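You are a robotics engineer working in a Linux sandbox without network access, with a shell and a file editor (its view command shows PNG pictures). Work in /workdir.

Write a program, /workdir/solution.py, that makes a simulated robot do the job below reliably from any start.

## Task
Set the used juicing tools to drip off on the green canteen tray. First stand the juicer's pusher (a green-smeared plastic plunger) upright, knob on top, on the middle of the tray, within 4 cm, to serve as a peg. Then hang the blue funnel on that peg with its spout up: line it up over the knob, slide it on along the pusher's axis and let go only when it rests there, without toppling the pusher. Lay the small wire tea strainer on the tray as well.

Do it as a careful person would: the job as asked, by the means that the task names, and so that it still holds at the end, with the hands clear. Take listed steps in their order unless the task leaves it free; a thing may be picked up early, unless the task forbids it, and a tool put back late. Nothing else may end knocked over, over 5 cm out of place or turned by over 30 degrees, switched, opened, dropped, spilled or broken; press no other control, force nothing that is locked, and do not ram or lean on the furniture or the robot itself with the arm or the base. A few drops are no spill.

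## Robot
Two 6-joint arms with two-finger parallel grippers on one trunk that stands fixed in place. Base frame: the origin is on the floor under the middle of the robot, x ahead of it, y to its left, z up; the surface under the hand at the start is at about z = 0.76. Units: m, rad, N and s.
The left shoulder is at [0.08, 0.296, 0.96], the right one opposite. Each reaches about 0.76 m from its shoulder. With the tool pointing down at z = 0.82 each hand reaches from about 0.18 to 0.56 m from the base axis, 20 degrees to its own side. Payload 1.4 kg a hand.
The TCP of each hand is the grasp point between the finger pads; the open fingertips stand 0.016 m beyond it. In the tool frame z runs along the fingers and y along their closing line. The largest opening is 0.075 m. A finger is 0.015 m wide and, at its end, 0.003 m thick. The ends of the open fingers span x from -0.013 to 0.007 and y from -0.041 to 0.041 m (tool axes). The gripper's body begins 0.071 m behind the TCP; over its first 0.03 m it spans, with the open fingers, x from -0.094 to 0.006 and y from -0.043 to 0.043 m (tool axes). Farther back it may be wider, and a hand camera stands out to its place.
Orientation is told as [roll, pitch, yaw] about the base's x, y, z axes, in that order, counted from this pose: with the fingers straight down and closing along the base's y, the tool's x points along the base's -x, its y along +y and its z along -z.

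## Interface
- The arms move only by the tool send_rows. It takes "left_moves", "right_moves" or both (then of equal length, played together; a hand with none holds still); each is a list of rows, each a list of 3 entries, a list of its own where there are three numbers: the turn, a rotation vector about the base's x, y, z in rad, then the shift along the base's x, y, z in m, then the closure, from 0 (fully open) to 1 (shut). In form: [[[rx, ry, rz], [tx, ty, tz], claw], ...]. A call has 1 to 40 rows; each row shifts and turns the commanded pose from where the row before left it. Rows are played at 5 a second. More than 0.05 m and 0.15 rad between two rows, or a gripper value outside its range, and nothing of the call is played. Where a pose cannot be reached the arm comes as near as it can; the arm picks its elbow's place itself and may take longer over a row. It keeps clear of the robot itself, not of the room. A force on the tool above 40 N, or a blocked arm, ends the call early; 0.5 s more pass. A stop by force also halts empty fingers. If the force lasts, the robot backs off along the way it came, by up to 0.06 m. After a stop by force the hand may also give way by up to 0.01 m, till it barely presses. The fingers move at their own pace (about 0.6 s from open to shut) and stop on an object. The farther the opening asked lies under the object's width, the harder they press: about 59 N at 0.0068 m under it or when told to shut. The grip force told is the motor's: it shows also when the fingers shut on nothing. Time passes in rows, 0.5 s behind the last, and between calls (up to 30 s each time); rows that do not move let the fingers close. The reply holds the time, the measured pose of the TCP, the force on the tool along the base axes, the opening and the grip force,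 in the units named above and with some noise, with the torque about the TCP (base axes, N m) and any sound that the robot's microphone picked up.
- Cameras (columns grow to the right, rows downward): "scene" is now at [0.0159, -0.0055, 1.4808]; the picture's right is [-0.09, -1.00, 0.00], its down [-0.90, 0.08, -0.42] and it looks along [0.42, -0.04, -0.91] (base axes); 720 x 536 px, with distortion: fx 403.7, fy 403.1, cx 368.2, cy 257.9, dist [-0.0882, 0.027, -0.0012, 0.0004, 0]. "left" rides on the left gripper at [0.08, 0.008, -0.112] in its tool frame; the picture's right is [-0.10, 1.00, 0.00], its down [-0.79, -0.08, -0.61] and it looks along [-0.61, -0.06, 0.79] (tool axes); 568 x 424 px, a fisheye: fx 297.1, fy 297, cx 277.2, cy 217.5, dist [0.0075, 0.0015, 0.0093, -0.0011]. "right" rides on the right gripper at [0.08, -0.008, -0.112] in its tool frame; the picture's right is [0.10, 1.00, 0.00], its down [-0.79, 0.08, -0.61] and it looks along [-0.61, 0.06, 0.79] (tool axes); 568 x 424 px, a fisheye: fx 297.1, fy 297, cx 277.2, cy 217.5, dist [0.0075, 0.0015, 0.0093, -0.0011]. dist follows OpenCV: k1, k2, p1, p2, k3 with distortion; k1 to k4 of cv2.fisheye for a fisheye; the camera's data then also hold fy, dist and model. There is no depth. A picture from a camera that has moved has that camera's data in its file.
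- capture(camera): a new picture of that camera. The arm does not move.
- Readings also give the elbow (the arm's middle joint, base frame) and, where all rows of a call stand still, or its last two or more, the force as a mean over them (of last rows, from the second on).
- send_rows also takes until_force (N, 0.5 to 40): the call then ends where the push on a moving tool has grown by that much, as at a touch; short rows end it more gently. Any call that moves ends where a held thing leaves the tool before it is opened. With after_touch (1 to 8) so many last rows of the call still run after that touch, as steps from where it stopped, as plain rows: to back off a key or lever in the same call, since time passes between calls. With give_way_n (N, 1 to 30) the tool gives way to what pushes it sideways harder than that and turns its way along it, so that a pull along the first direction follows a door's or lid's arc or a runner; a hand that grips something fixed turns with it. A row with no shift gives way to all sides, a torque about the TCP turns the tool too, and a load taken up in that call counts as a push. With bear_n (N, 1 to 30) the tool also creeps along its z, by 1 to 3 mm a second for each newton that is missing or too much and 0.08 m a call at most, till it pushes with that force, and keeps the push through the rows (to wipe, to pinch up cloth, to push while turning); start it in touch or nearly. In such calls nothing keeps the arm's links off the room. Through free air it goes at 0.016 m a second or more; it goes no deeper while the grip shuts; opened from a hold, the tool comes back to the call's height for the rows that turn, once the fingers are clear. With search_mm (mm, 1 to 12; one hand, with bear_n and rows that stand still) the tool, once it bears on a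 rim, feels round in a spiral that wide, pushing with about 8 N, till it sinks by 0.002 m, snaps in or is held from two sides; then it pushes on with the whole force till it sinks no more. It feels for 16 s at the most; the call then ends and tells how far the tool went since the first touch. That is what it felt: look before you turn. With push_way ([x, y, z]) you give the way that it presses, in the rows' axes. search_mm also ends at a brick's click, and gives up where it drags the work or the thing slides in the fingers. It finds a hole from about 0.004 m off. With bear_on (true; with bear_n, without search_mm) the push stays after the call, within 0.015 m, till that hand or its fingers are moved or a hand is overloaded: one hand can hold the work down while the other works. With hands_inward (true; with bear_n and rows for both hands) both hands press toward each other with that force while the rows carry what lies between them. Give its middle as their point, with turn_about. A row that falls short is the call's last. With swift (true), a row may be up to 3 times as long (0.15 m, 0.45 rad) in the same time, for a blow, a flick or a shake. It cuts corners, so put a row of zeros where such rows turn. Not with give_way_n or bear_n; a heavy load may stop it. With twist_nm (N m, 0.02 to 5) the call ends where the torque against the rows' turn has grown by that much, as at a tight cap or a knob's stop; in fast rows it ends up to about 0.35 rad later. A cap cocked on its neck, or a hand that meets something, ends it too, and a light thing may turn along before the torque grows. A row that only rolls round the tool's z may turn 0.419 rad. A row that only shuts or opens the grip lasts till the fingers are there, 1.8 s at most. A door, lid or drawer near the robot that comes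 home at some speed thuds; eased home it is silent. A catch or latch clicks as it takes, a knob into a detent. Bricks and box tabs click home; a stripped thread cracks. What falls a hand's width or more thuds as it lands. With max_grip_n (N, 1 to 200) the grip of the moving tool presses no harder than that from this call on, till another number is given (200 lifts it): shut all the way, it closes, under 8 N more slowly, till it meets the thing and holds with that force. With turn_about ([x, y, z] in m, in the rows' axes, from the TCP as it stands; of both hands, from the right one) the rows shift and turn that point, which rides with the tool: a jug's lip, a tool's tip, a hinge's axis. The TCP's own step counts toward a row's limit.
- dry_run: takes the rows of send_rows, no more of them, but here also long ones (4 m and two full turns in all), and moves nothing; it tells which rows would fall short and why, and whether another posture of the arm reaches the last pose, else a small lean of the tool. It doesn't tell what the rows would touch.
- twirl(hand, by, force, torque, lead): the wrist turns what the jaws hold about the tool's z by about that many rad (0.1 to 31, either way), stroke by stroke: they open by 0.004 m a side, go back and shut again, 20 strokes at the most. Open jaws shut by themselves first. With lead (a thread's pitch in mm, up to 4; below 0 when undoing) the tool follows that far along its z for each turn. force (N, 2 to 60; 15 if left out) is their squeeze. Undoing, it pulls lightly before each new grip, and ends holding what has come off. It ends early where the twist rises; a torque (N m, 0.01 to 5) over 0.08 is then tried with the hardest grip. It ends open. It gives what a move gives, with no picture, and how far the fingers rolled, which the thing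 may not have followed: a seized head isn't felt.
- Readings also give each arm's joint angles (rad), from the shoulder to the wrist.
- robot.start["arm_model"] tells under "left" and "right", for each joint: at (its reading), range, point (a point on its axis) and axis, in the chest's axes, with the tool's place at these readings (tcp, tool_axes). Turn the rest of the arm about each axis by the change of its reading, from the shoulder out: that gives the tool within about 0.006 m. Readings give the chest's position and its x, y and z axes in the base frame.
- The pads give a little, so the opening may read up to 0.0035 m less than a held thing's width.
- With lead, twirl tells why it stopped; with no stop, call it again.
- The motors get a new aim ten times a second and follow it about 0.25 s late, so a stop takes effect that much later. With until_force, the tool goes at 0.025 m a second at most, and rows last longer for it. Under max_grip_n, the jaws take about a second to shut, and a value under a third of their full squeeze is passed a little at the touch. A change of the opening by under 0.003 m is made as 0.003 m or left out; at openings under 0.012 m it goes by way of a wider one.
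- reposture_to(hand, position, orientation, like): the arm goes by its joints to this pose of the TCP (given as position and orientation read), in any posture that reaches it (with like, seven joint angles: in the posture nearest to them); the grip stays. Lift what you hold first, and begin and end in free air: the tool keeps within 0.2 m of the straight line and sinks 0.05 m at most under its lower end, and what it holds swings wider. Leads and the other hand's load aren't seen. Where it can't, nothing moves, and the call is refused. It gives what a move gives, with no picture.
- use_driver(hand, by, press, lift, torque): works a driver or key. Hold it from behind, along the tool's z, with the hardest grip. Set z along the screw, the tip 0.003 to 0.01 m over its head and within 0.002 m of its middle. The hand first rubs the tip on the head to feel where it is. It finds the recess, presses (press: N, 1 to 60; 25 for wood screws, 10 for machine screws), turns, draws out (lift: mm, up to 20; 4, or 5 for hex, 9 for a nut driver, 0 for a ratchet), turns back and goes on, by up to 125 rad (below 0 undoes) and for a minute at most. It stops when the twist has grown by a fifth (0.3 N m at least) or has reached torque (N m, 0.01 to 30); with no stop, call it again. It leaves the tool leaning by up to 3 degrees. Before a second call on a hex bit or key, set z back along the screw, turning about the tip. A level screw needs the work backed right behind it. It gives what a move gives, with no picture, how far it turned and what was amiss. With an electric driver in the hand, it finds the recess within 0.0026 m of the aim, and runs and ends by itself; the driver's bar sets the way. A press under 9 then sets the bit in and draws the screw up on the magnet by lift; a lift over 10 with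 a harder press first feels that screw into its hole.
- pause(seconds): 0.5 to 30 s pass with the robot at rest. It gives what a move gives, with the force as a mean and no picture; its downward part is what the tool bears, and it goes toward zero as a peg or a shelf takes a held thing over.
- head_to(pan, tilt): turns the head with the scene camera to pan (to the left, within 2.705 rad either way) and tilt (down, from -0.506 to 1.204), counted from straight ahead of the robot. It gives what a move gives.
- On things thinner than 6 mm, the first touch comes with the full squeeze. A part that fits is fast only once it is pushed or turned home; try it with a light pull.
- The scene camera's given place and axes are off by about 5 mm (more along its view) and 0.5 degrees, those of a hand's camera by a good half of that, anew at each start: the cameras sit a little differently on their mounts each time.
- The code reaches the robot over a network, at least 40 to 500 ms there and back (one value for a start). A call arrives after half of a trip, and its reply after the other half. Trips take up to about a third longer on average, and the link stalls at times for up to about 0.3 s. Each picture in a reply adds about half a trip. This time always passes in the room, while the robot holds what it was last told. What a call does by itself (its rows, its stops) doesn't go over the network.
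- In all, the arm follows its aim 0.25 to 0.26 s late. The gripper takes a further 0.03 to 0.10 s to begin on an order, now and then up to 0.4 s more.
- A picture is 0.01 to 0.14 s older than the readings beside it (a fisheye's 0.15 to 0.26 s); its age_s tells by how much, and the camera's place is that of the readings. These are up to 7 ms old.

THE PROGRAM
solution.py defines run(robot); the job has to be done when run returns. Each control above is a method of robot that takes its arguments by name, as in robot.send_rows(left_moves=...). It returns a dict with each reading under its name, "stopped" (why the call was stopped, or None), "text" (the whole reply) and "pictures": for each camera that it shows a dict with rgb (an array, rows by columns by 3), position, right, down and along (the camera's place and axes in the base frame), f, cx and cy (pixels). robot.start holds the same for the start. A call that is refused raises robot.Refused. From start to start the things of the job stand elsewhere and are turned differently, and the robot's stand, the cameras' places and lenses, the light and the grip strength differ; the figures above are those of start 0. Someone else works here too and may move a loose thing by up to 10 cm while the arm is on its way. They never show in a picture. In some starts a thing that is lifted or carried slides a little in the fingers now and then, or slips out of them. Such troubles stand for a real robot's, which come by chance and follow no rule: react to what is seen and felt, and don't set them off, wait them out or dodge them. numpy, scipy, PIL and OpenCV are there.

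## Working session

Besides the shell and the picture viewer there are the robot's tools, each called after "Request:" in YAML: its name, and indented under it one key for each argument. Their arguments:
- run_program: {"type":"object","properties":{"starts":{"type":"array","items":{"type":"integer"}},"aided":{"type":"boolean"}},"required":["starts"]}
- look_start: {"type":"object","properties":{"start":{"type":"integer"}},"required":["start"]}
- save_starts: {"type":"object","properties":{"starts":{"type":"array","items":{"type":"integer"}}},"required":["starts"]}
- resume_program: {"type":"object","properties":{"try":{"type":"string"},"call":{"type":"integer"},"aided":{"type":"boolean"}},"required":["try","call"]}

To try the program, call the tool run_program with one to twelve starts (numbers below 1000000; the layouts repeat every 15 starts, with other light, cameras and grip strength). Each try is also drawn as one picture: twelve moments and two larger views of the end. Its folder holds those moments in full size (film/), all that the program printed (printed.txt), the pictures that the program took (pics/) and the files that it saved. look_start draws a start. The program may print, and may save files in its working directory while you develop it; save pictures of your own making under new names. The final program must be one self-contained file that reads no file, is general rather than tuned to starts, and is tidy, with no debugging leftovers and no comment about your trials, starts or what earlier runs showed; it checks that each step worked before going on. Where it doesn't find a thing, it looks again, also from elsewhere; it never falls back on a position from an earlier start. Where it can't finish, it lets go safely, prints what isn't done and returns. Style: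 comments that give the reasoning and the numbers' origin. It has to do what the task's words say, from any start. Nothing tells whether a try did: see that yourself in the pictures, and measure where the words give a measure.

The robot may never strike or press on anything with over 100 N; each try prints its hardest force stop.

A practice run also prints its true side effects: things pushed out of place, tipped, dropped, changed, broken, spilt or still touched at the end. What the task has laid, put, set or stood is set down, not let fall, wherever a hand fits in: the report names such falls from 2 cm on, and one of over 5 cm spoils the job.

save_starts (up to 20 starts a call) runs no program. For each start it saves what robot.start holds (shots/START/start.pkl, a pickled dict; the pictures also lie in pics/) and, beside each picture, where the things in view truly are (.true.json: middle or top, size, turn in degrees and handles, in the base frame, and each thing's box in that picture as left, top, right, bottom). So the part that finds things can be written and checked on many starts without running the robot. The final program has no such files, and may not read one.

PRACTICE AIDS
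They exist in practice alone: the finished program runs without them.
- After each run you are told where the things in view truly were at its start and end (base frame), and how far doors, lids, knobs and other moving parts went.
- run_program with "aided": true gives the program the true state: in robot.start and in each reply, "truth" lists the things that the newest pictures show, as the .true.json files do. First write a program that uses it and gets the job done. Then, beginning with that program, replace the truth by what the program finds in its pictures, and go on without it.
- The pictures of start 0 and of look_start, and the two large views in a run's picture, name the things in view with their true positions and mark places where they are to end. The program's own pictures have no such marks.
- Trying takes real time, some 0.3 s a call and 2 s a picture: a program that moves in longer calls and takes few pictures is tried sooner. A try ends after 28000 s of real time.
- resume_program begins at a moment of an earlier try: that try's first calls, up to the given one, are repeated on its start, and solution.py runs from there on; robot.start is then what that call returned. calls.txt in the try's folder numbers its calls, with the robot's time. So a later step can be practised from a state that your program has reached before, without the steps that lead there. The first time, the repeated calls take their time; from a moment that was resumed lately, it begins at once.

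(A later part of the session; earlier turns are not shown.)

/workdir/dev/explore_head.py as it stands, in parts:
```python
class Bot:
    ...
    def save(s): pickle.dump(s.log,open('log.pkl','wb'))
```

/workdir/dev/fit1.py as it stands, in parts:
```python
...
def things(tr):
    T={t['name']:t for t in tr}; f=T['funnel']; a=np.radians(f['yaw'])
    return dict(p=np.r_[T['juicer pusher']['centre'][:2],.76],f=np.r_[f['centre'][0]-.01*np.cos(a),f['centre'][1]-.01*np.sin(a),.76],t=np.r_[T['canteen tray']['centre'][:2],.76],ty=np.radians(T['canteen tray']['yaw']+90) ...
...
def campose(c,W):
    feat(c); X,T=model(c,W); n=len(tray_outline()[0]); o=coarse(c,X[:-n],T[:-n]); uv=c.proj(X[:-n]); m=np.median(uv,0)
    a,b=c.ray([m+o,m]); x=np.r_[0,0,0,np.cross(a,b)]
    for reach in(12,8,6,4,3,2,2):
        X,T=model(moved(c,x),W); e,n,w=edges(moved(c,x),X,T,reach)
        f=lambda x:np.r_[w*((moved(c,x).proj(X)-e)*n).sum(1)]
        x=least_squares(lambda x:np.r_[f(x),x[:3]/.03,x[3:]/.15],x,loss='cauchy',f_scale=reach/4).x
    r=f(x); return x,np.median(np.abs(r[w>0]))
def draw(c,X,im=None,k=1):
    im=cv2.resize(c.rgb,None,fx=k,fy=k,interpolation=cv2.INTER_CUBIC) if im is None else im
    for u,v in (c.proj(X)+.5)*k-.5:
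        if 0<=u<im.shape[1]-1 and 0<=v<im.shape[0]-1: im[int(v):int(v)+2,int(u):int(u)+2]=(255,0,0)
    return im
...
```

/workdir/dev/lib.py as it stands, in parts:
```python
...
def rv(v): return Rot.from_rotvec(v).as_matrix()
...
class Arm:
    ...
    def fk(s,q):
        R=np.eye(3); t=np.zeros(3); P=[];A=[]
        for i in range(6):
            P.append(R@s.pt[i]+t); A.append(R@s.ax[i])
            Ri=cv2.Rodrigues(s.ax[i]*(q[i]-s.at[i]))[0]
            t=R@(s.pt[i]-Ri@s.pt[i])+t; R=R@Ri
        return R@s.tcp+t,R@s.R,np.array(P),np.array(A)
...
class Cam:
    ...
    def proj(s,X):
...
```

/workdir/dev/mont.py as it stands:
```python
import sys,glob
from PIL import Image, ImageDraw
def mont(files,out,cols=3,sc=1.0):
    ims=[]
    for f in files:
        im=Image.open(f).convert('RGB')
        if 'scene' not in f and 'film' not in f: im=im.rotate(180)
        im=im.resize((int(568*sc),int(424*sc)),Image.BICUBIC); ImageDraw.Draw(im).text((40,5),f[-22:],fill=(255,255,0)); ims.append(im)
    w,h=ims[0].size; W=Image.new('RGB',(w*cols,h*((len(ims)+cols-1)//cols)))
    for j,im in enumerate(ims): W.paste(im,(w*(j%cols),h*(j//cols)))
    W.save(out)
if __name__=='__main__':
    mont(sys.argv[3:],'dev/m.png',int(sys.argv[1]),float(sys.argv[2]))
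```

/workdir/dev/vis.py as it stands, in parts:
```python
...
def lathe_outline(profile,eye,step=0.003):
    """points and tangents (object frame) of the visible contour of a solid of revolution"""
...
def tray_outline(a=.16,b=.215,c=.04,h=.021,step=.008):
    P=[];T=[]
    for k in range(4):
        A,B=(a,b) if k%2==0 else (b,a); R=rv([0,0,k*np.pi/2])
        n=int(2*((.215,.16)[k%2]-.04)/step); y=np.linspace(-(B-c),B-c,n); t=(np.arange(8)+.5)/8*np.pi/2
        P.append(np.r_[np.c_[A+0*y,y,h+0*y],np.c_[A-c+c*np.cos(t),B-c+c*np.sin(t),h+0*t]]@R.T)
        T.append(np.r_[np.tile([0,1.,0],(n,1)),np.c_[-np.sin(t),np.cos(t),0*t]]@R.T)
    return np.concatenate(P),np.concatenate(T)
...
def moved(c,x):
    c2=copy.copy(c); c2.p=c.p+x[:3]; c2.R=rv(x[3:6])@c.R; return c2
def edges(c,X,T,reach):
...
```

Request:
run_program:
  starts: [3,11]
  aided: true

```text
start 3: the program ran to its end; ended at 81 s after 52 calls; force stops 0; side effects: none; picture: runs/003_start3/film.png
truly, at the start (base frame, m): juicer pusher middle [0.704, 0.177, 0.833], turned -106.0 degrees; serving tray top [0.49, -0.14, 0.764], turned -90.0 degrees; funnel middle [0.484, 0.17, 0.822], turned 175.0 degrees; tea strainer middle [0.33, 0.194, 0.784], turned -94.0 degrees; pulp lump middle [0.458, 0.351, 0.795], turned 160.0 degrees; pulp lump middle [0.455, 0.371, 0.792], turned 99.0 degrees; pulp lump middle [0.459, 0.35, 0.779], turned -39.0 degrees; pulp box middle [0.456, 0.367, 0.805], turned -90.0 degrees; pulp lump middle [0.488, 0.349, 0.789], turned -108.0 degrees; pulp lump middle [0.487, 0.379, 0.797], turned -149.0 degrees; sealer drawer middle [0.416, -0.512, 0.822], slid to 0.0 (shut 0.0, open 0.125); canteen tray middle [0.49, -0.14, 0.771], turned -90.0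 degrees; sealer plate middle [0.441, -0.512, 0.944], slid to -0.0 (shut 0.0, open 0.026); pulp lump middle [0.487, 0.383, 0.782], turned 10.0 degrees; cup sealer middle [0.452, -0.507, 0.97], turned -90.0 degrees; right juicer latch middle [0.539, 0.283, 0.89], turned to 0.0 degrees (shut 0.0, open 28.0)
truly, at the end (base frame, m): juicer pusher middle [0.704, 0.177, 0.833], turned -106.0 degrees; serving tray top [0.49, -0.14, 0.764], turned -90.0 degrees; funnel middle [0.484, 0.17, 0.822], turned 175.0 degrees; tea strainer middle [0.33, 0.194, 0.784], turned -94.0 degrees; pulp lump middle [0.458, 0.351, 0.795], turned 160.0 degrees; pulp lump middle [0.459, 0.35, 0.779], turned -39.0 degrees; pulp lump middle [0.455, 0.371, 0.792], turned 99.0 degrees; pulp box middle [0.456, 0.367, 0.805], turned -90.0 degrees; pulp lump middle [0.458, 0.379, 0.78], turned -89.0 degrees; right juicer latch middle [0.539, 0.283, 0.89], turned to 0.0 degrees (shut 0.0, open 28.0); pulp lump middle [0.487, 0.379, 0.797], turned -149.0 degrees; tool drawer middle [0.488, 0.2, 0.647], slid to 0.0 (shut 0.0, open 0.34); juicer lid middle [0.562, 0.367, 0.947], turned -90.0 degrees; juicer middle [0.584, 0.367, 0.835], turned -90.0 degrees; canteen tray middle [0.49, -0.14, 0.771], turned -90.0 degrees; juicer strainer middle [0.59, 0.361, 0.889], turned -90.0 degrees
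truly, parts that move: sealer drawer slides from 0 (shut) to 125 (open) mm: 0 at the start, 0 to 0 on the way, 0 at the end; sealer plate slides from 0 (shut) to 26 (open) mm: -0 at the start, -0 to -0 on the way, -0 at the end; right juicer latch turns from 0 (shut) to 28 (open) degrees: 0 at the start, 0 to 0 on the way, 0 at the end; left juicer latch turns from 0 (shut) to 28 (open) degrees: 0 at the start, 0 to 0 on the way, 0 at the end; tool drawer slides from 0 (shut) to 340 (open) mm: 0 at the start, 0 to 0 on the way, 0 at the end; film roll turns from 0 (shut) to 360 (open) degrees: -0 at the start, -0 to -0 on the way, -0 at the end; sealer power switch turns from -10 (shut) to 10 (open) degrees: -10 at the start, -10 to -10 on the way, -10 at the end
 0.4 -1.4] rot deg [0.1 0.5 0.2] F [2.9, -1.2, 0.3] w 0.0749 None []
12 left t 18.4 to [0.504 0.14  0.99 ] err mm [0.2 2.2 2. ] rot deg [-0.  -0.5  0.4] F [-3.8, 1.0, -0.9] w 0.0749 None []
14 left t 21.1 to [0.504 0.14  0.99 ] err mm [0.4 1.  1.5] rot deg [ 0.  -0.2 -0.4] F [-3.7, 2.6, -2.7] w 0.0749 None []
16 left t 24.5 to [0.504 0.14  0.99 ] err mm [-0.3 -0.3  0.6] rot deg [ 0.2 -0.   0.4] F [-2.8, -0.2, -1.1] w 0.0749 None []
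18 left t 27.5 to [0.624 0.177 0.99 ] err mm [-1.9 -2.8  2.9] rot deg [-0.1 -0.1 -0.4] F [-9.5, 1.3, -2.4] w 0.0749 None []
20 left t 29.8 to [0.654 0.177 0.95 ] err mm [ 0.  -1.7  7.4] rot deg [-0.1 -0.4 -0.2] F [-1.3, -0.6, 1.1] w 0.0749 None []
22 left t 32.2 to [0.624 0.177 0.99 ] err mm [ 1.4  1.6 -8.7] rot deg [0.3 0.7 0.3] F [0.6, 0.4, -2.8] w 0.0749 None []
24 left t 36.0 to [0.41 0.06 1.  ] err mm [ 3.4 -1.9  0. ] rot deg [-0.3 -0.4 -0.2] F [3.5, -1.6, -0.2] w 0.0749 None []
26 left t 39.2 to [ 0.45 -0.09  1.  ] err mm [-0.2  3.1  1.4] rot deg [-0.   0.3  0.5] F [-1.4, 2.0, 0.3] w 0.0749 None []
28 left t 41.7 to [ 0.45 -0.09  0.92] err mm [2.2 0.1 7.5] rot deg [-0.4 -0.5  0.4] F [-0.9, 0.4, 1.0] w 0.0749 None []
30 left t 44.3 to [ 0.45 -0.09  0.92] err mm [0.2 1.4 4. ] rot deg [-0.1 -0.3  0.2] F [-2.9, 3.1, -0.5] w 0.0749 None []
32 left t 47.9 to [0.41 0.02 0.9 ] err mm [ 1.6 -0.7 -3.7] rot deg [ 0.3  0.4 -0.4] F [2.3, -2.5, -0.7] w 0.0749 None []
34 left t 50.2 to [0.3  0.   0.93] err mm [-0.1 -0.6 -3. ] rot deg [ 0.4  0.4 -0.3] F [0.6, -2.5, -0.4] w 0.0749 None []
35 right t 54.2 to [ 0.25 -0.17  0.99] err mm [-1.2 -1.1 -1.9] rot deg [-0.6  0.1 -0.4] F [1.3, 0.1, -0.2] w 0.0749 None []
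38 left t 57.9 to [0.3  0.   0.93] err mm [-0.3  0.6 -2.3] rot deg [0.4 0.1 0. ] F [0.7, -1.3, -0.6] w 0.0 None []
41 left t 61.3 to [0.3  0.   0.93] err mm [ 0.   0.8 -2.4] rot deg [0.3 0.3 0.1] F [0.4, -0.5, -0.6] w 0.0378 None []
43 left t 66.1 to [0.3  0.02 0.93] err mm [-0.4  2.  -0.8] rot deg [-0.2 -0.1  0.2] F [-2.3, 0.2, 0.0] w 0.0749 None []
46 left t 69.2 to [0.27 0.1  1.  ] err mm [-1.3 -0.1 -4.3] rot deg [-0.   0.7 -0.1] F [-3.4, 1.0, -4.0] w 0.0749 None []
47 left t 71.8 to [0.33  0.224 0.93 ] err mm [ 1.3 -1.9  1.2] rot deg [-0.2 -0.3  0. ] F [-1.5, -0.6, 0.4] w 0.0749 None []
49 left t 74.3 to [0.33  0.224 0.85 ] err mm [ 2.3 -1.6  3.6] rot deg [-0.2 -0.3  0.2] F [0.0, -0.7, 1.3] w 0.0749 None []
51 left t 79.9 to [0.3   0.194 0.85 ] err mm [ 0.9  0.3 -0.6] rot deg [ 0.   0.1 -0.4] F [2.7, -0.8, -0.9] w 0.0749 None []

start 11: the program ran to its end; ended at 65 s after 52 calls; force stops 0; side effects: none; picture: runs/003_start11/film.png
truly, at the start (base frame, m): juicer pusher middle [0.651, 0.155, 0.833], turned 98.0 degrees; serving tray top [0.44, -0.14, 0.764], turned -90.0 degrees; funnel middle [0.463, 0.191, 0.822], turned 12.0 degrees; tea strainer middle [0.3, 0.21, 0.784], turned -90.0 degrees; pulp lump middle [0.405, 0.371, 0.792], turned 99.0 degrees; pulp box middle [0.406, 0.367, 0.805], turned -90.0 degrees; right juicer latch middle [0.489, 0.283, 0.89], turned to 0.0 degrees (shut 0.0, open 28.0); pulp lump middle [0.408, 0.379, 0.78], turned -89.0 degrees; canteen tray middle [0.44, -0.14, 0.771], turned -90.0 degrees; sealer drawer middle [0.366, -0.512, 0.822], slid to 0.0 (shut 0.0, open 0.125); cup sealer middle [0.402, -0.507, 0.97], turned -90.0 degrees; juicer lid middle [0.512, 0.367, 0.947], turned -90.0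 degrees; juicer middle [0.534, 0.367, 0.835], turned -90.0 degrees; juicer strainer middle [0.54, 0.361, 0.889], turned -90.0 degrees; tool drawer middle [0.438, 0.2, 0.647], slid to 0.0 (shut 0.0, open 0.34); film roll middle [0.406, -0.512, 1.152], turned to -0.0 degrees (shut 0.0, open 360.0)
truly, at the end (base frame, m): juicer pusher middle [0.651, 0.155, 0.833], turned 98.0 degrees; serving tray top [0.44, -0.14, 0.764], turned -90.0 degrees; funnel middle [0.463, 0.191, 0.822], turned 12.0 degrees; tea strainer middle [0.35, 0.231, 0.784], turned -89.0 degrees; pulp lump middle [0.408, 0.351, 0.795], turned 160.0 degrees; pulp lump middle [0.409, 0.35, 0.779], turned -39.0 degrees; pulp lump middle [0.405, 0.371, 0.792], turned 99.0 degrees; pulp box middle [0.406, 0.367, 0.805], turned -90.0 degrees; pulp lump middle [0.408, 0.379, 0.78], turned -89.0 degrees; right juicer latch middle [0.489, 0.283, 0.89], turned to 0.0 degrees (shut 0.0, open 28.0); pulp lump middle [0.437, 0.379, 0.797], turned -149.0 degrees; tool drawer middle [0.438, 0.2, 0.647], slid to 0.0 (shut 0.0, open 0.34); canteen tray middle [0.44, -0.14, 0.771], turned -90.0 degrees; juicer lid middle [0.512, 0.367, 0.947], turned -90.0 degrees; juicer middle [0.534, 0.367, 0.835], turned -90.0 degrees; juicer strainer middle [0.54, 0.361, 0.889], turned -90.0 degrees
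truly, parts that move: right juicer latch turns from 0 (shut) to 28 (open) degrees: 0 at the start, 0 to 0 on the way, 0 at the end; sealer drawer slides from 0 (shut) to 125 (open) mm: 0 at the start, 0 to 0 on the way, 0 at the end; tool drawer slides from 0 (shut) to 340 (open) mm: 0 at the start, 0 to 0 on the way, 0 at the end; film roll turns from 0 (shut) to 360 (open) degrees: -0 at the start, -0 to -0 on the way, -0 at the end; left juicer latch turns from 0 (shut) to 28 (open) degrees: 0 at the start, 0 to 0 on the way, 0 at the end; sealer power switch turns from -10 (shut) to 10 (open) degrees: -10 at the start, -10 to -10 on the way, -10 at the end
 mm [ 2.7  0.  -0.9] rot deg [0.3 0.5 0.2] F [2.8, -1.2, 0.9] w 0.0749 None []
12 left t 15.3 to [0.483 0.161 0.99 ] err mm [1.7 3.8 2.6] rot deg [-0.2 -0.6  0.5] F [-4.2, 0.8, -1.6] w 0.0749 None []
14 left t 17.6 to [0.483 0.161 0.99 ] err mm [-1.   1.6  2.1] rot deg [-0.1 -0.4 -0.3] F [-3.7, 2.4, -1.4] w 0.0749 None []
16 left t 20.4 to [0.483 0.161 0.99 ] err mm [-0.8 -0.5  1.2] rot deg [ 0.2 -0.1  0.2] F [-3.2, 0.8, -2.4] w 0.0749 None []
18 left t 22.6 to [0.571 0.155 0.99 ] err mm [-2.   1.9  2.5] rot deg [ 0.  -0.1 -0.2] F [-3.1, 1.2, 0.9] w 0.0749 None []
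20 left t 24.4 to [0.601 0.155 0.95 ] err mm [-1.6 -2.7  7.8] rot deg [-0.3 -0.6 -0.5] F [0.2, -0.5, 1.1] w 0.0749 None []
22 left t 26.2 to [0.571 0.155 0.99 ] err mm [-0.   1.5 -7.9] rot deg [0.1 0.8 0.1] F [2.5, 0.3, -1.7] w 0.0749 None []
24 left t 29.1 to [0.36 0.06 1.  ] err mm [4.8 0.8 3. ] rot deg [-0.1 -0.1 -0. ] F [3.6, -1.3, 1.9] w 0.0749 None []
26 left t 31.7 to [ 0.4  -0.09  1.  ] err mm [-0.7  6.4  1.5] rot deg [0.3 0.6 0.5] F [-5.5, 5.1, -2.3] w 0.0749 None []
28 left t 33.8 to [ 0.4  -0.09  0.92] err mm [2.6 1.4 8.4] rot deg [-0.3 -0.2  0.3] F [-0.9, 0.6, 1.5] w 0.0749 None []
30 left t 35.7 to [ 0.4  -0.09  0.92] err mm [0.9 2.4 3.7] rot deg [-0.4 -0.2  0.1] F [-3.4, 5.2, -0.2] w 0.0749 None []
32 left t 38.5 to [0.36 0.02 0.9 ] err mm [-0.5 -1.9 -2.3] rot deg [ 0.2  0.2 -0.1] F [3.8, -3.9, -1.1] w 0.0749 None []
34 left t 40.1 to [0.3  0.   0.93] err mm [-1.4  2.9 -6.9] rot deg [ 0.7  0.6 -0.6] F [1.0, 0.7, -3.2] w 0.0749 None []
35 right t 43.8 to [ 0.25 -0.17  0.99] err mm [ 0.2 -1.  -2.2] rot deg [-0.3  0.  -0.4] F [-1.8, 0.0, -2.1] w 0.0749 None []
38 left t 46.4 to [0.3  0.   0.93] err mm [-0.7  2.3 -4.4] rot deg [0.3 0.4 0. ] F [0.7, -0.8, -1.5] w 0.0 None []
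41 left t 48.9 to [0.3  0.   0.93] err mm [-0.9  2.5 -4.3] rot deg [ 0.5  0.5 -0.1] F [-0.1, -1.8, -0.3] w 0.0379 None []
43 left t 53.1 to [0.3  0.02 0.93] err mm [-0.7  0.3  0.1] rot deg [-0.  -0.2  0.3] F [-2.8, 1.3, -0.8] w 0.0749 None []
46 left t 55.1 to [0.27 0.1  1.  ] err mm [ 0.3 -1.8 -1.2] rot deg [ 0.   0.9 -0.3] F [1.4, -1.9, -0.8] w 0.0749 None []
47 left t 57.4 to [0.3  0.24 0.93] err mm [-0.4 -1.   3.2] rot deg [-0.5 -0.6  0.2] F [-0.3, -0.3, 0.8] w 0.0749 None []
49 left t 59.4 to [0.3  0.24 0.85] err mm [ 1.9 -2.   3.6] rot deg [-0.4 -0.4  0.2] F [-1.0, -0.7, 1.5] w 0.0749 None []
51 left t 64.5 to [0.27 0.21 0.85] err mm [ 0.7 -1.2 -0.4] rot deg [-0.1  0.1  0.1] F [0.9, 0.0, -1.3] w 0.0749 None []
```

```bash
cd /workdir; python3 - <<'E'
import pickle
L=pickle.load(open('runs/003_start11/log.pkl','rb'))
for i,r in enumerate(L):
    t=[t for t in r['truth'] if t['name']=='tea strainer']
    if i>30: print(i,r.get('t'),r.get('left_position'),t and t[0]['centre'])
E
ls runs/003_start3/pics/*.png | tail -12; python3 dev/mont.py 3 1 $(ls runs/003_start3/pics/*.png | tail -10 | grep -v 'scene') $(ls runs/003_start3/pics/*scene.png | sed -n 2p)
```

```text
31 None None [0.3, 0.21, 0.784]
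32 38.5 [0.3595, 0.0181, 0.8977] [0.3, 0.21, 0.784]
33 None None [0.3, 0.21, 0.784]
34 40.1 [0.2986, 0.0029, 0.9231] [0.3, 0.21, 0.784]
35 43.8 [0.2986, 0.0027, 0.9234] [0.3, 0.21, 0.784]
36 None None [0.3, 0.21, 0.784]
37 None None [0.3, 0.21, 0.784]
38 46.4 [0.2993, 0.0023, 0.9256] [0.3, 0.21, 0.784]
39 None None [0.3, 0.21, 0.784]
40 None None [0.3, 0.21, 0.784]
41 48.9 [0.2991, 0.0025, 0.9257] [0.3, 0.21, 0.784]
42 None None [0.3, 0.21, 0.784]
43 53.1 [0.2993, 0.0203, 0.9301] [0.3, 0.21, 0.784]
44 None None [0.3, 0.21, 0.784]
45 None None [0.3, 0.21, 0.784]
46 55.1 [0.2703, 0.0982, 0.9988] [0.3, 0.21, 0.784]
47 57.4 [0.2996, 0.239, 0.9332] [0.3, 0.21, 0.784]
48 None None [0.3, 0.21, 0.784]
49 59.4 [0.3019, 0.238, 0.8536] [0.35, 0.231, 0.784]
50 None None [0.35, 0.231, 0.784]
51 64.5 [0.2707, 0.2088, 0.8496] [0.35, 0.231, 0.784]
52 None None [0.35, 0.231, 0.784]
runs/003_start3/pics/038_left.png
runs/003_start3/pics/041_left.png
runs/003_start3/pics/045_right.png
runs/003_start3/pics/046_scene.png
runs/003_start3/pics/048_right.png
runs/003_start3/pics/049_left.png
runs/003_start3/pics/052_left.png
runs/003_start3/pics/054_right.png
runs/003_start3/pics/056_scene.png
runs/003_start3/pics/059_left.png
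runs/003_start3/pics/062_left.png
runs/003_start3/pics/065_left.png
```

View /workdir/dev/m.png

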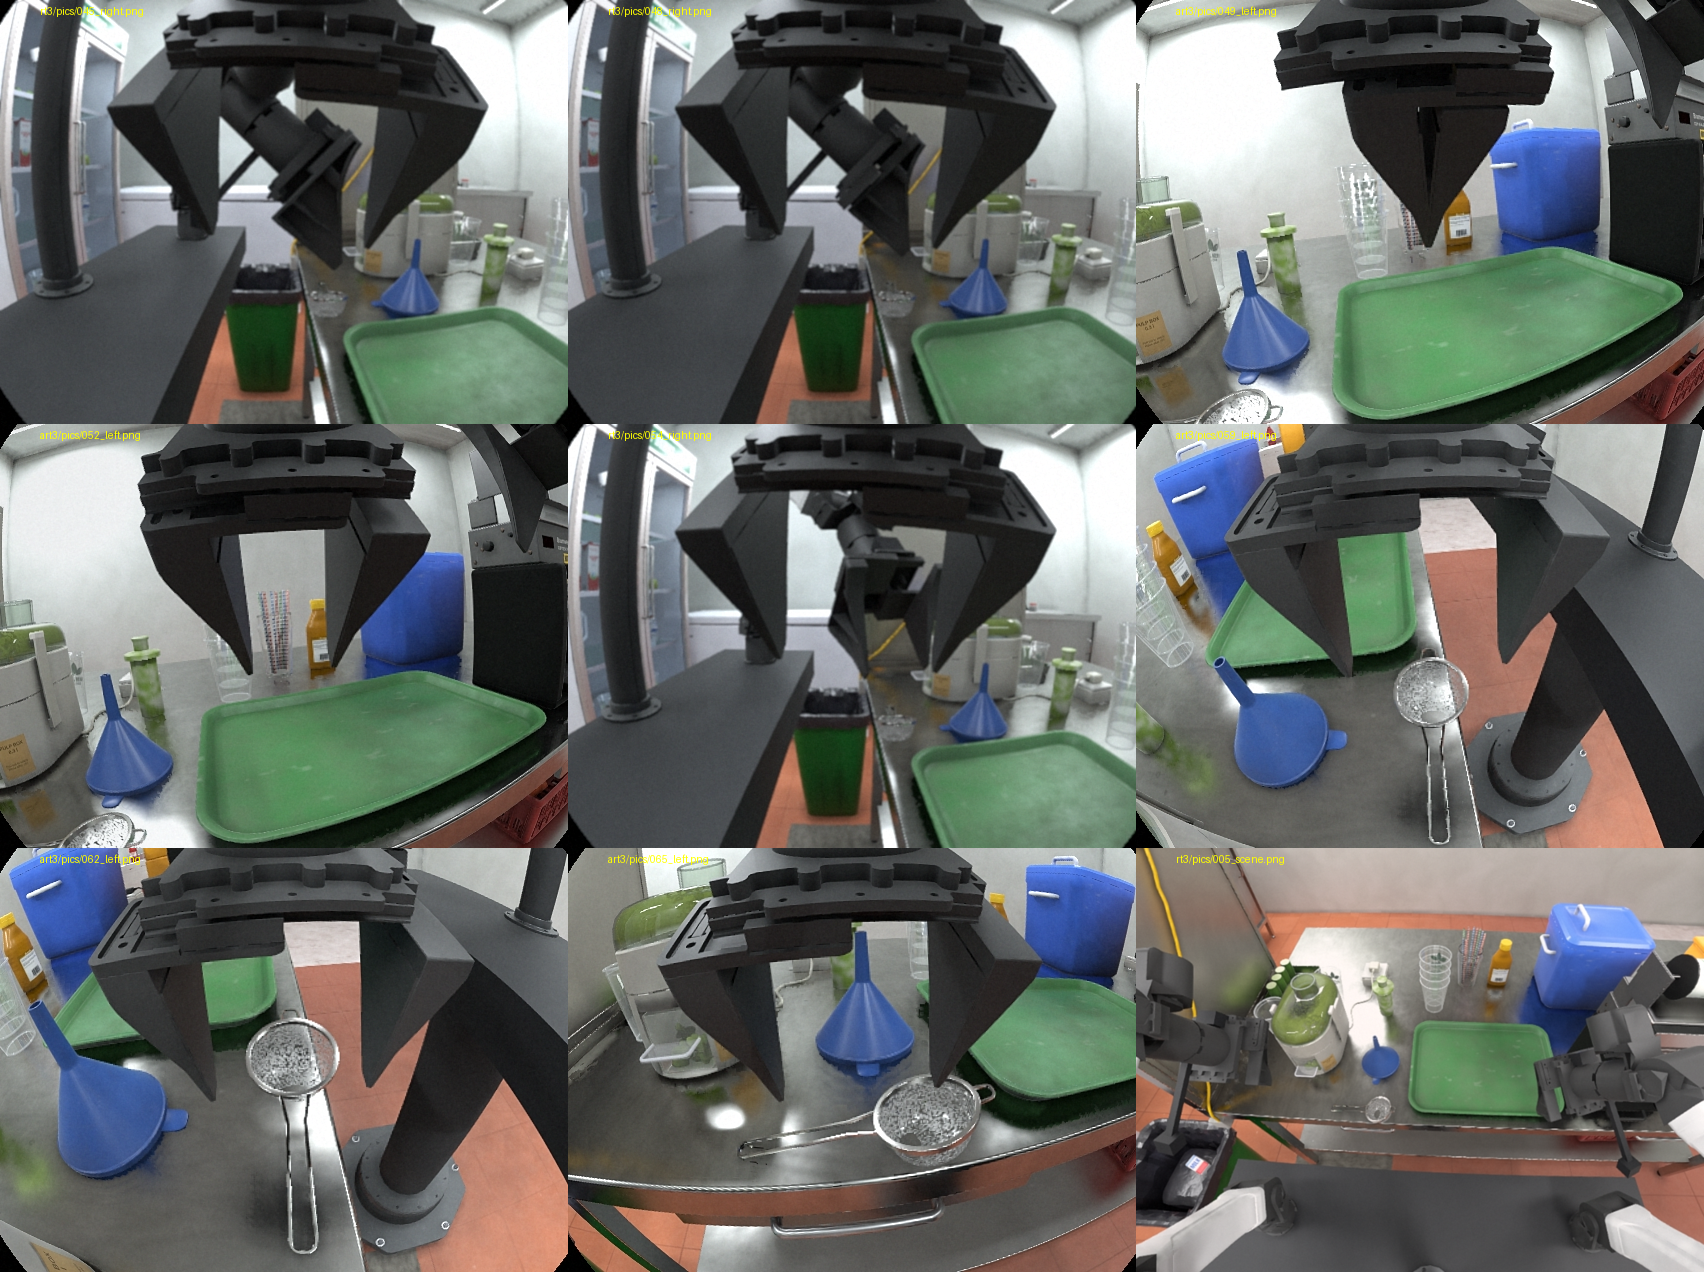

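```bash
cd /workdir; cat > dev/fit2.py <<'E'
exec(open('dev/fit1.py').read().split("if __name__")[0])
def gather(run):
    L=pickle.load(open(run+'/log.pkl','rb')); W=things(L[0]['truth']); A=Arm(L[0],'left'); out=[]
    for i,r in enumerate(L):
        if 'left_position' in r: last=r
        for k,v in r.get('pictures',{}).items():
            if i==0 and k!='scene' or k=='right': continue
            c=Cam(v); x,res=campose(c,W)
            out.append(dict(i=i,k=k,c=c,x=x,res=res,W=W,A=A,last=last,run=run))
    return out
V=sum([gather(r) for r in('runs/002_start7','runs/003_start3','runs/003_start11')],[])
for v in V:
    if v['k']=='scene': print(v['i'],'scene',(v['x'][:3]*1e3).round(1),np.degrees(v['x'][3:]).round(2)); continue
    q=np.array(v['last']['left_joint angles'])[[0,1,3,4,5,6]]; t,R,P,Ax=v['A'].fk(q); x=v['x']
    J=np.r_[np.cross(Ax,v['c'].p-P).T,Ax.T]; dq=np.linalg.solve(J,x); dt=x[:3]+np.cross(x[3:],t-v['c'].p)
    print(v['i'],'q',q.round(2),'tcp',(dt*1e3).round(0),'rot(tool)',np.degrees(x[3:]@R).round(1),'dq',np.degrees(dq).round(1),v['res'].round(2))
pickle.dump([{k:(w if k not in('c','A') else w.__dict__) for k,w in v.items()} for v in V],open('dev/V.pkl','wb'))
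E
time python3 dev/fit2.py
```

```text
0 scene [ 4.3 -8.2  1.9] [0.29 0.2  0.45]
2 scene [ 3.7 -6.6  1.6] [0.18 0.16 0.42]
6 q [ 0.17 -0.37  1.88  1.12  1.48 -0.16] tcp [-4.  5. -6.] rot(tool) [ 1.6  2.2 -0.1] dq [-2.3  1.  -0.   1.7 -2.4 -2.1] 0.32
8 q [ 0.46 -0.21  2.05  0.78  1.62  0.1 ] tcp [-3. 11. -7.] rot(tool) [0.7 2.9 0.5] dq [-2.4  0.8  0.2  1.8 -2.2 -2.4] 0.31
11 q [0.44 0.08 1.9  0.56 1.62 0.07] tcp [-2.  7. -5.] rot(tool) [0.9 3.6 0.7] dq [-1.4  2.  -2.4  3.9 -2.  -1.7] 0.25
13 q [ 0.33  0.08  2.07  0.13  1.56 -0.01] tcp [-0.  7. -8.] rot(tool) [ 0.6  5.1 -0.1] dq [-1.3  2.6 -4.2  6.7 -1.6 -0.8] 0.27
19 scene [ 1.9 -4.9 -0.6] [ 0.09 -0.03  0.34]
21 q [ 0.71 -0.32  2.3   0.3   1.58  0.01] tcp [  2.  10. -10.] rot(tool) [0.7 3.8 0.8] dq [-2.6  1.8 -1.3  3.3 -2.7 -2.5] 0.21
0 scene [ 9.3  0.5 -8.4] [ 0.13  0.04 -0.38]
4 scene [10.6  0.5 -6.7] [ 0.1   0.17 -0.36]
5 q [-0.18 -0.45  1.83  1.34  1.5  -0.16] tcp [-0.  3.  3.] rot(tool) [-0.7 -1.3  0.9] dq [-0.2 -1.   0.1 -0.6  0.4 -1. ] 0.34
7 q [ 0.28  0.1   1.56  0.96  1.57 -0.  ] tcp [-2. -0.  1.] rot(tool) [-1.  -1.7  1. ] dq [ 0.7 -1.9  2.4 -2.2  1.4 -0.4] 0.27
9 q [0.29 0.11 1.86 0.64 1.57 0.  ] tcp [-1.  0.  1.] rot(tool) [-1.  -1.8  1.1] dq [ 0.6 -1.6  2.1 -2.3  1.3 -0.6] 0.31
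11 q [ 0.29 -0.16  2.36 -0.01  1.57  0.  ] tcp [-9.  2.  7.] rot(tool) [-0.7 -1.7  1.7] dq [ 0.8 -3.7  2.6 -0.6  1.4 -1.3] 0.29
13 q [0.34 0.23 1.68 0.44 1.57 0.  ] tcp [ 0. -1.  8.] rot(tool) [-1.1 -0.7  1.4] dq [ 0.7 -0.6 -0.6  0.5  1.6 -0.9] 0.26
15 q [0.42 0.26 1.63 0.5  1.86 0.3 ] tcp [-2. -0. 16.] rot(tool) [-0.3  0.5  0.8] dq [ 0.3 -0.2 -3.6  4.5  0.4 -0.4] 0.2
17 q [ 0.29  0.26  1.64  0.48  1.36 -0.22] tcp [-2. -4.  7.] rot(tool) [-1.2 -0.6  1.8] dq [ 1.2 -1.1  0.2 -0.2  1.9 -0.8] 0.23
19 q [0.22 0.59 1.21 0.46 1.57 0.  ] tcp [ 1. -3. 10.] rot(tool) [-0.4  0.2  1.2] dq [ 0.6  0.5 -3.2  2.8  0.8 -0.8] 0.13
21 q [0.21 0.67 1.28 0.22 1.57 0.  ] tcp [ 1. -3. 10.] rot(tool) [-0.6  0.7  1. ] dq [ 0.6  0.4 -3.3  3.7  1.1 -0.7] 0.15
23 q [0.21 0.62 1.21 0.45 1.57 0.  ] tcp [ 2.  0. 10.] rot(tool) [-0.7  0.6  0.9] dq [ 0.3  1.  -4.1  3.7  0.9 -0.8] 0.16
25 q [ 0.6   0.06  1.84  0.44  1.57 -0.  ] tcp [-1. -3.  4.] rot(tool) [-1.2 -0.7  1.6] dq [ 1.3 -0.3 -0.3 -0.1  2.1 -0.8] 0.23
27 q [0.78 0.37 1.62 0.1  1.57 0.  ] tcp [  9. -35. -12.] rot(tool) [-3.  -0.6  2.1] dq [ 3.9  7.  -6.5 -1.1  6.3 -0.2] 0.11
29 q [ 0.78  0.47  1.8  -0.19  1.57  0.  ] tcp [ 12. -29.  -6.] rot(tool) [-1.9 -0.6  1.9] dq [ 2.5  6.1 -7.3  0.6  4.1 -0.6] 0.08
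31 q [0.78 0.58 1.46 0.31 1.57 0.  ] tcp [ 11.   1. -12.] rot(tool) [-2.7 -1.   1.9] dq [ 0.1  1.5  0.9 -3.5  2.8 -1.8] 0.15
33 q [0.79 0.32 1.92 0.22 2.   0.48] tcp [-2. -0. -1.] rot(tool) [-0.5 -2.1  1.5] dq [ 1.  -0.6  2.1 -3.   2.1 -1.3] 0.39
37 scene [10.5 -2.6 -5.8] [ 0.25  0.2  -0.26]
40 q [1.07 0.11 2.04 0.44 2.16 0.73] tcp [ 2. -1.  1.] rot(tool) [-0.4 -1.3  1. ] dq [ 0.5  0.2  0.2 -1.   1.4 -1. ] 0.32
42 q [1.07 0.11 2.04 0.45 2.15 0.73] tcp [ 1. -1.  1.] rot(tool) [-0.3 -1.3  1. ] dq [ 0.5  0.2  0.3 -1.1  1.4 -1. ] 0.29
45 scene [-30.3 -98.4 -49.7] [ 3.95 -3.45  3.82]
48 q [ 0.33  0.05  1.95  1.08  1.4  -1.24] tcp [ 0. -4. -1.] rot(tool) [-1.6  0.3  1.3] dq [ 1.2 -1.3  1.7 -2.1  0.9  0.2] 0.29
50 q [ 0.32  0.16  2.16  0.76  1.4  -1.24] tcp [-6. -3.  2.] rot(tool) [-1.9  0.9  0.2] dq [ 1.8 -2.4  2.4 -1.8  1.5  1.8] 0.22
52 q [ 0.44 -0.03  2.4   0.46  1.71  0.41] tcp [ 1. -1.  3.] rot(tool) [-0.3 -0.6  0.3] dq [ 0.4 -0.5 -0.3  0.5  0.6  0. ] 0.22
0 scene [-0.2 -5.7  4.4] [ 0.07 -0.26  0.26]
4 scene [ 5.  -2.2 12.1] [-0.22  0.31  0.19]
5 q [-0.19 -0.46  1.82  1.35  1.49 -0.17] tcp [-6. -1.  0.] rot(tool) [-0.3  1.4 -2.2] dq [-0.1  0.1 -0.5  1.8  0.5  1.9] 0.23
7 q [0.25 0.01 1.65 0.96 1.57 0.01] tcp [-9.  5. -6.] rot(tool) [-0.7  0.5 -2. ] dq [-0.3 -1.9  3.1 -0.7  0.6  1.7] 0.27
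9 q [0.25 0.01 1.96 0.64 1.57 0.  ] tcp [-9.  5. -0.] rot(tool) [-0.5  1.4 -1.8] dq [-0.4 -1.   0.5  1.8  0.3  1.5] 0.33
11 q [ 0.25 -0.26  2.44  0.01  1.57  0.  ] tcp [-13.   6.  -4.] rot(tool) [-0.4  1.5 -1.7] dq [-0.7 -2.4  1.5  2.3 -0.2  1.3] 0.3
13 q [ 0.31  0.13  1.8   0.41  1.57 -0.  ] tcp [-1.  2.  4.] rot(tool) [-1.2  3.8 -2.4] dq [ 0.1  2.1 -5.5  7.2  1.3  2.5] 0.18
15 q [0.39 0.16 1.76 0.48 1.86 0.3 ] tcp [-8.  2.  3.] rot(tool) [-1.3  2.3 -1.6] dq [ 0.1 -0.1 -1.9  4.8  0.7  2.5] 0.27
17 q [ 0.26  0.15  1.77  0.46  1.35 -0.23] tcp [-4.  2. -3.] rot(tool) [-0.6  2.  -1.9] dq [ 0.1  0.3 -0.8  2.3  1.1  1.6] 0.25
19 q [ 0.27  0.39  1.51  0.36  1.57 -0.01] tcp [-1.  4. -2.] rot(tool) [-0.4  3.2 -2.1] dq [-0.6  1.8 -4.1  5.4 -0.   1.7] 0.13
21 q [0.27 0.48 1.59 0.1  1.57 0.  ] tcp [-1.  2. -3.] rot(tool) [-0.4  3.5 -2.1] dq [-0.2  1.5 -3.9  5.9  0.3  2. ] 0.18
23 q [0.27 0.42 1.51 0.36 1.57 0.  ] tcp [-1.  4. -3.] rot(tool) [-0.5  3.2 -2.1] dq [-0.5  1.8 -4.   5.4  0.2  1.8] 0.15
25 q [ 0.66 -0.09  1.97  0.47  1.56 -0.01] tcp [-2.  6. -6.] rot(tool) [-1.   1.8 -1.5] dq [-0.3  0.2  0.1  1.4  0.7  1.3] 0.25
27 q [0.84 0.24 1.8  0.07 1.57 0.  ] tcp [27. 31.  2.] rot(tool) [-1.   2.  -1.4] dq [-5.7 -0.5 -1.3  3.7 -3.9 -1.5] 0.13
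29 q [ 0.85  0.35  1.97 -0.23  1.57  0.  ] tcp [31. 38. 12.] rot(tool) [-0.7  3.8  0. ] dq [-6.8 -2.2 -3.3  9.3 -5.2 -3.4] 0.09
31 q [0.85 0.45 1.66 0.24 1.57 0.  ] tcp [ 21. -36.  -1.] rot(tool) [-3.   5.8  1.3] dq [  2.3  12.  -20.7  14.5   4.6   0.3] 0.23
33 q [0.88 0.19 2.09 0.19 2.01 0.5 ] tcp [ -0.   8. -10.] rot(tool) [-1.4  0.5 -0.9] dq [-0.5  0.5  1.6 -1.   0.7  0.9] 0.32
37 scene [ 6.1 -8.4 12.9] [0.12 0.39 0.43]
40 q [1.07 0.1  2.05 0.44 2.15 0.72] tcp [ 1.  8. -9.] rot(tool) [-1.4  0.4 -0.8] dq [-0.6  0.2  1.6 -0.6  0.5  1. ] 0.3
42 q [1.07 0.1  2.05 0.44 2.15 0.72] tcp [ 2.  8. -9.] rot(tool) [-1.5  0.4 -0.8] dq [-0.7  0.2  1.6 -0.7  0.5  1. ] 0.3
45 scene [ 4.  -3.5 10.9] [0.05 0.17 0.09]
48 q [ 0.3  -0.09  2.08  1.09  1.4  -1.26] tcp [ 1.  6. -1.] rot(tool) [ 0.8  0.8 -2. ] dq [-1.   1.1 -0.8  0.9  0.5  0.8] 0.29
50 q [ 0.3   0.03  2.3   0.75  1.4  -1.26] tcp [ 2.  7. -4.] rot(tool) [ 0.3  0.7 -1.3] dq [-1.2  1.2 -0.2 -0.2  0.5 -0. ] 0.32
52 q [ 0.44 -0.17  2.52  0.48  1.72  0.42] tcp [-2.  7.  2.] rot(tool) [-0.4  2.4 -1.5] dq [-2.2  0.5 -1.2  2.7 -1.3 -0.2] 0.24
real	0m9.575s
user	0m8.408s
sys	0m1.303s
```

```bash
cd /workdir; cat > dev/fit3.py <<'E'
exec(open('dev/fit1.py').read().split("if __name__")[0])
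V=pickle.load(open('dev/V.pkl','rb'))
for v in V:
    c=Cam.__new__(Cam); c.__dict__=v['c']; v['c']=c
V=[v for v in V if not(v['i'] in(27,29,31,45) or (v['k']=='scene' and v['i'] in(0,19,37)))]
names='rb zf0 zf1 zf2 rs zs zc0 zc1 rc rt  hr rn zn rtip  c h rbot'.split()
s=np.array([.025,.112,.119,.122,.014,.138,.141,.144,.0165,.014, .003,.009,.07,.006, .04,.021,.025])
def shapes(s):
    rb,zf0,zf1,zf2,rs,zs,zc0,zc1,rc,rt,hr,rn,zn,rtip,c,h,rbot=s
    return (np.array([(0,0),(rbot-.001,0),(rbot,.0015),(rb,zf0),(.035,zf0),(.035,zf1),(rs,zf2),(rs,zs),(rc,zc0),(rc,zc1),(rt,.146),(0,.146)]),
      np.array([(0,0),(.0575,0),(.0575,hr),(rn,zn),(rtip,.125),(0,.125)]),dict(c=c,h=h))
def model(c,W,s):
    PUSH,FUN,tk=shapes(s)
    a=lathe_outline(PUSH,c.p-W['p'],.002); b=lathe_outline(FUN,c.p-W['f'],.002); t=tray_outline(**tk); R=rv([0,0,W['ty']])
    return np.r_[a[0]+W['p'],b[0]+W['f'],t[0]@R.T+W['t']],np.r_[a[1],b[1],t[1]@R.T]
from scipy.spatial import cKDTree
for it,reach in enumerate((4,3,3,2,2,2,2,2)):
    N=len(s)+6*len(V); H=np.zeros((N,N)); g=np.zeros(N); allr=[]
    for j,v in enumerate(V):
        c=moved(v['c'],v['x']); X,T=model(c,v['W'],s); e,n,w=edges(c,X,T,reach); uv=c.proj(X); r=((uv-e)*n).sum(1)
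        J=np.zeros((len(X),N))
        for k in range(6):
            d=np.zeros(6); d[k]=1e-5; J[:,len(s)+6*j+k]=((moved(v['c'],v['x']+d).proj(X)-uv)*n).sum(1)/1e-5
        for k in range(len(s)):
            d=np.zeros(len(s)); d[k]=1e-6; X2,_=model(c,v['W'],s+d); dist,idx=cKDTree(X2).query(X); ok=dist<1e-4
            J[:,k]=ok*((c.proj(X2[idx])-uv)*n).sum(1)/1e-6
        ww=w**2/(1+(r/.5)**2); H+=J.T@(J*ww[:,None]); g+=J.T@(ww*r); allr.append(np.abs(r[w>0]))
    H+=np.diag(np.r_[np.full(len(s),1/.0005**2),np.tile([1e3]*3+[1e2]*3,len(V))]); d=-np.linalg.solve(H,g)*1.3
    s+=d[:len(s)]
    for j,v in enumerate(V): v['x']=v['x']+d[len(s)+6*j:][:6]
    print(np.median(np.concatenate(allr)).round(3),' '.join(f'{a}={b*1e3:.1f}' for a,b in zip(names,s)))
def crop(v,key,zc,h):
    c=moved(v['c'],v['x']); u=c.proj(v['W'][key]+[0,0,zc]); k=int(round(300/h)); im=draw(c,model(c,v['W'],s)[0],k=k)
    return cv2.getRectSubPix(im,(560,560),tuple(map(float,u*k)))[::-1,::-1]
g=lambda run,i:[v for v in V if run in v['run'] and v['i']==i][0]
Image.fromarray(np.vstack([np.hstack([crop(g('start3',21),'p',.09,100),crop(g('start11',21),'p',.12,60),crop(g('start11',19),'p',.07,100)]),np.hstack([crop(g('start3',9),'f',.05,100),crop(g('start11',11),'f',.06,100),crop(g('start11',42),'t',.02,150)])])).save('dev/m.png')
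E
time python3 dev/fit3.py
```

```text
0.465 rb=25.3 zf0=110.7 zf1=118.1 zf2=122.0 rs=13.8 zs=137.7 zc0=141.3 zc1=144.5 rc=16.1 rt=14.1 hr=4.6 rn=8.5 zn=70.8 rtip=5.8 c=41.6 h=20.3 rbot=23.5
0.324 rb=25.5 zf0=109.5 zf1=117.2 zf2=121.8 rs=13.7 zs=137.5 zc0=141.7 zc1=144.7 rc=16.1 rt=14.3 hr=5.1 rn=8.5 zn=71.0 rtip=5.8 c=43.2 h=19.9 rbot=23.1
0.278 rb=25.5 zf0=108.9 zf1=116.7 zf2=121.7 rs=13.7 zs=137.3 zc0=141.9 zc1=144.7 rc=16.1 rt=14.5 hr=5.2 rn=8.4 zn=71.1 rtip=5.8 c=44.8 h=19.6 rbot=23.0
0.245 rb=25.5 zf0=108.7 zf1=116.6 zf2=121.6 rs=13.8 zs=137.1 zc0=141.9 zc1=144.7 rc=16.2 rt=14.2 hr=5.3 rn=8.4 zn=71.2 rtip=5.8 c=46.4 h=19.4 rbot=22.9
0.237 rb=25.5 zf0=108.6 zf1=116.6 zf2=121.5 rs=13.8 zs=137.0 zc0=142.0 zc1=144.6 rc=16.2 rt=14.0 hr=5.3 rn=8.4 zn=71.3 rtip=5.8 c=48.1 h=19.4 rbot=22.9
0.232 rb=25.5 zf0=108.6 zf1=116.5 zf2=121.5 rs=13.7 zs=136.8 zc0=141.9 zc1=144.6 rc=16.2 rt=13.8 hr=5.4 rn=8.4 zn=71.3 rtip=5.8 c=49.5 h=19.3 rbot=22.9
0.229 rb=25.5 zf0=108.6 zf1=116.4 zf2=121.5 rs=13.7 zs=136.7 zc0=141.9 zc1=144.6 rc=16.2 rt=13.7 hr=5.4 rn=8.4 zn=71.4 rtip=5.8 c=50.5 h=19.3 rbot=22.9
0.226 rb=25.5 zf0=108.5 zf1=116.4 zf2=121.5 rs=13.7 zs=136.6 zc0=141.9 zc1=144.5 rc=16.2 rt=13.6 hr=5.4 rn=8.4 zn=71.4 rtip=5.8 c=51.1 h=19.3 rbot=22.9
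real	0m15.296s
user	0m29.214s
sys	0m0.184s
```

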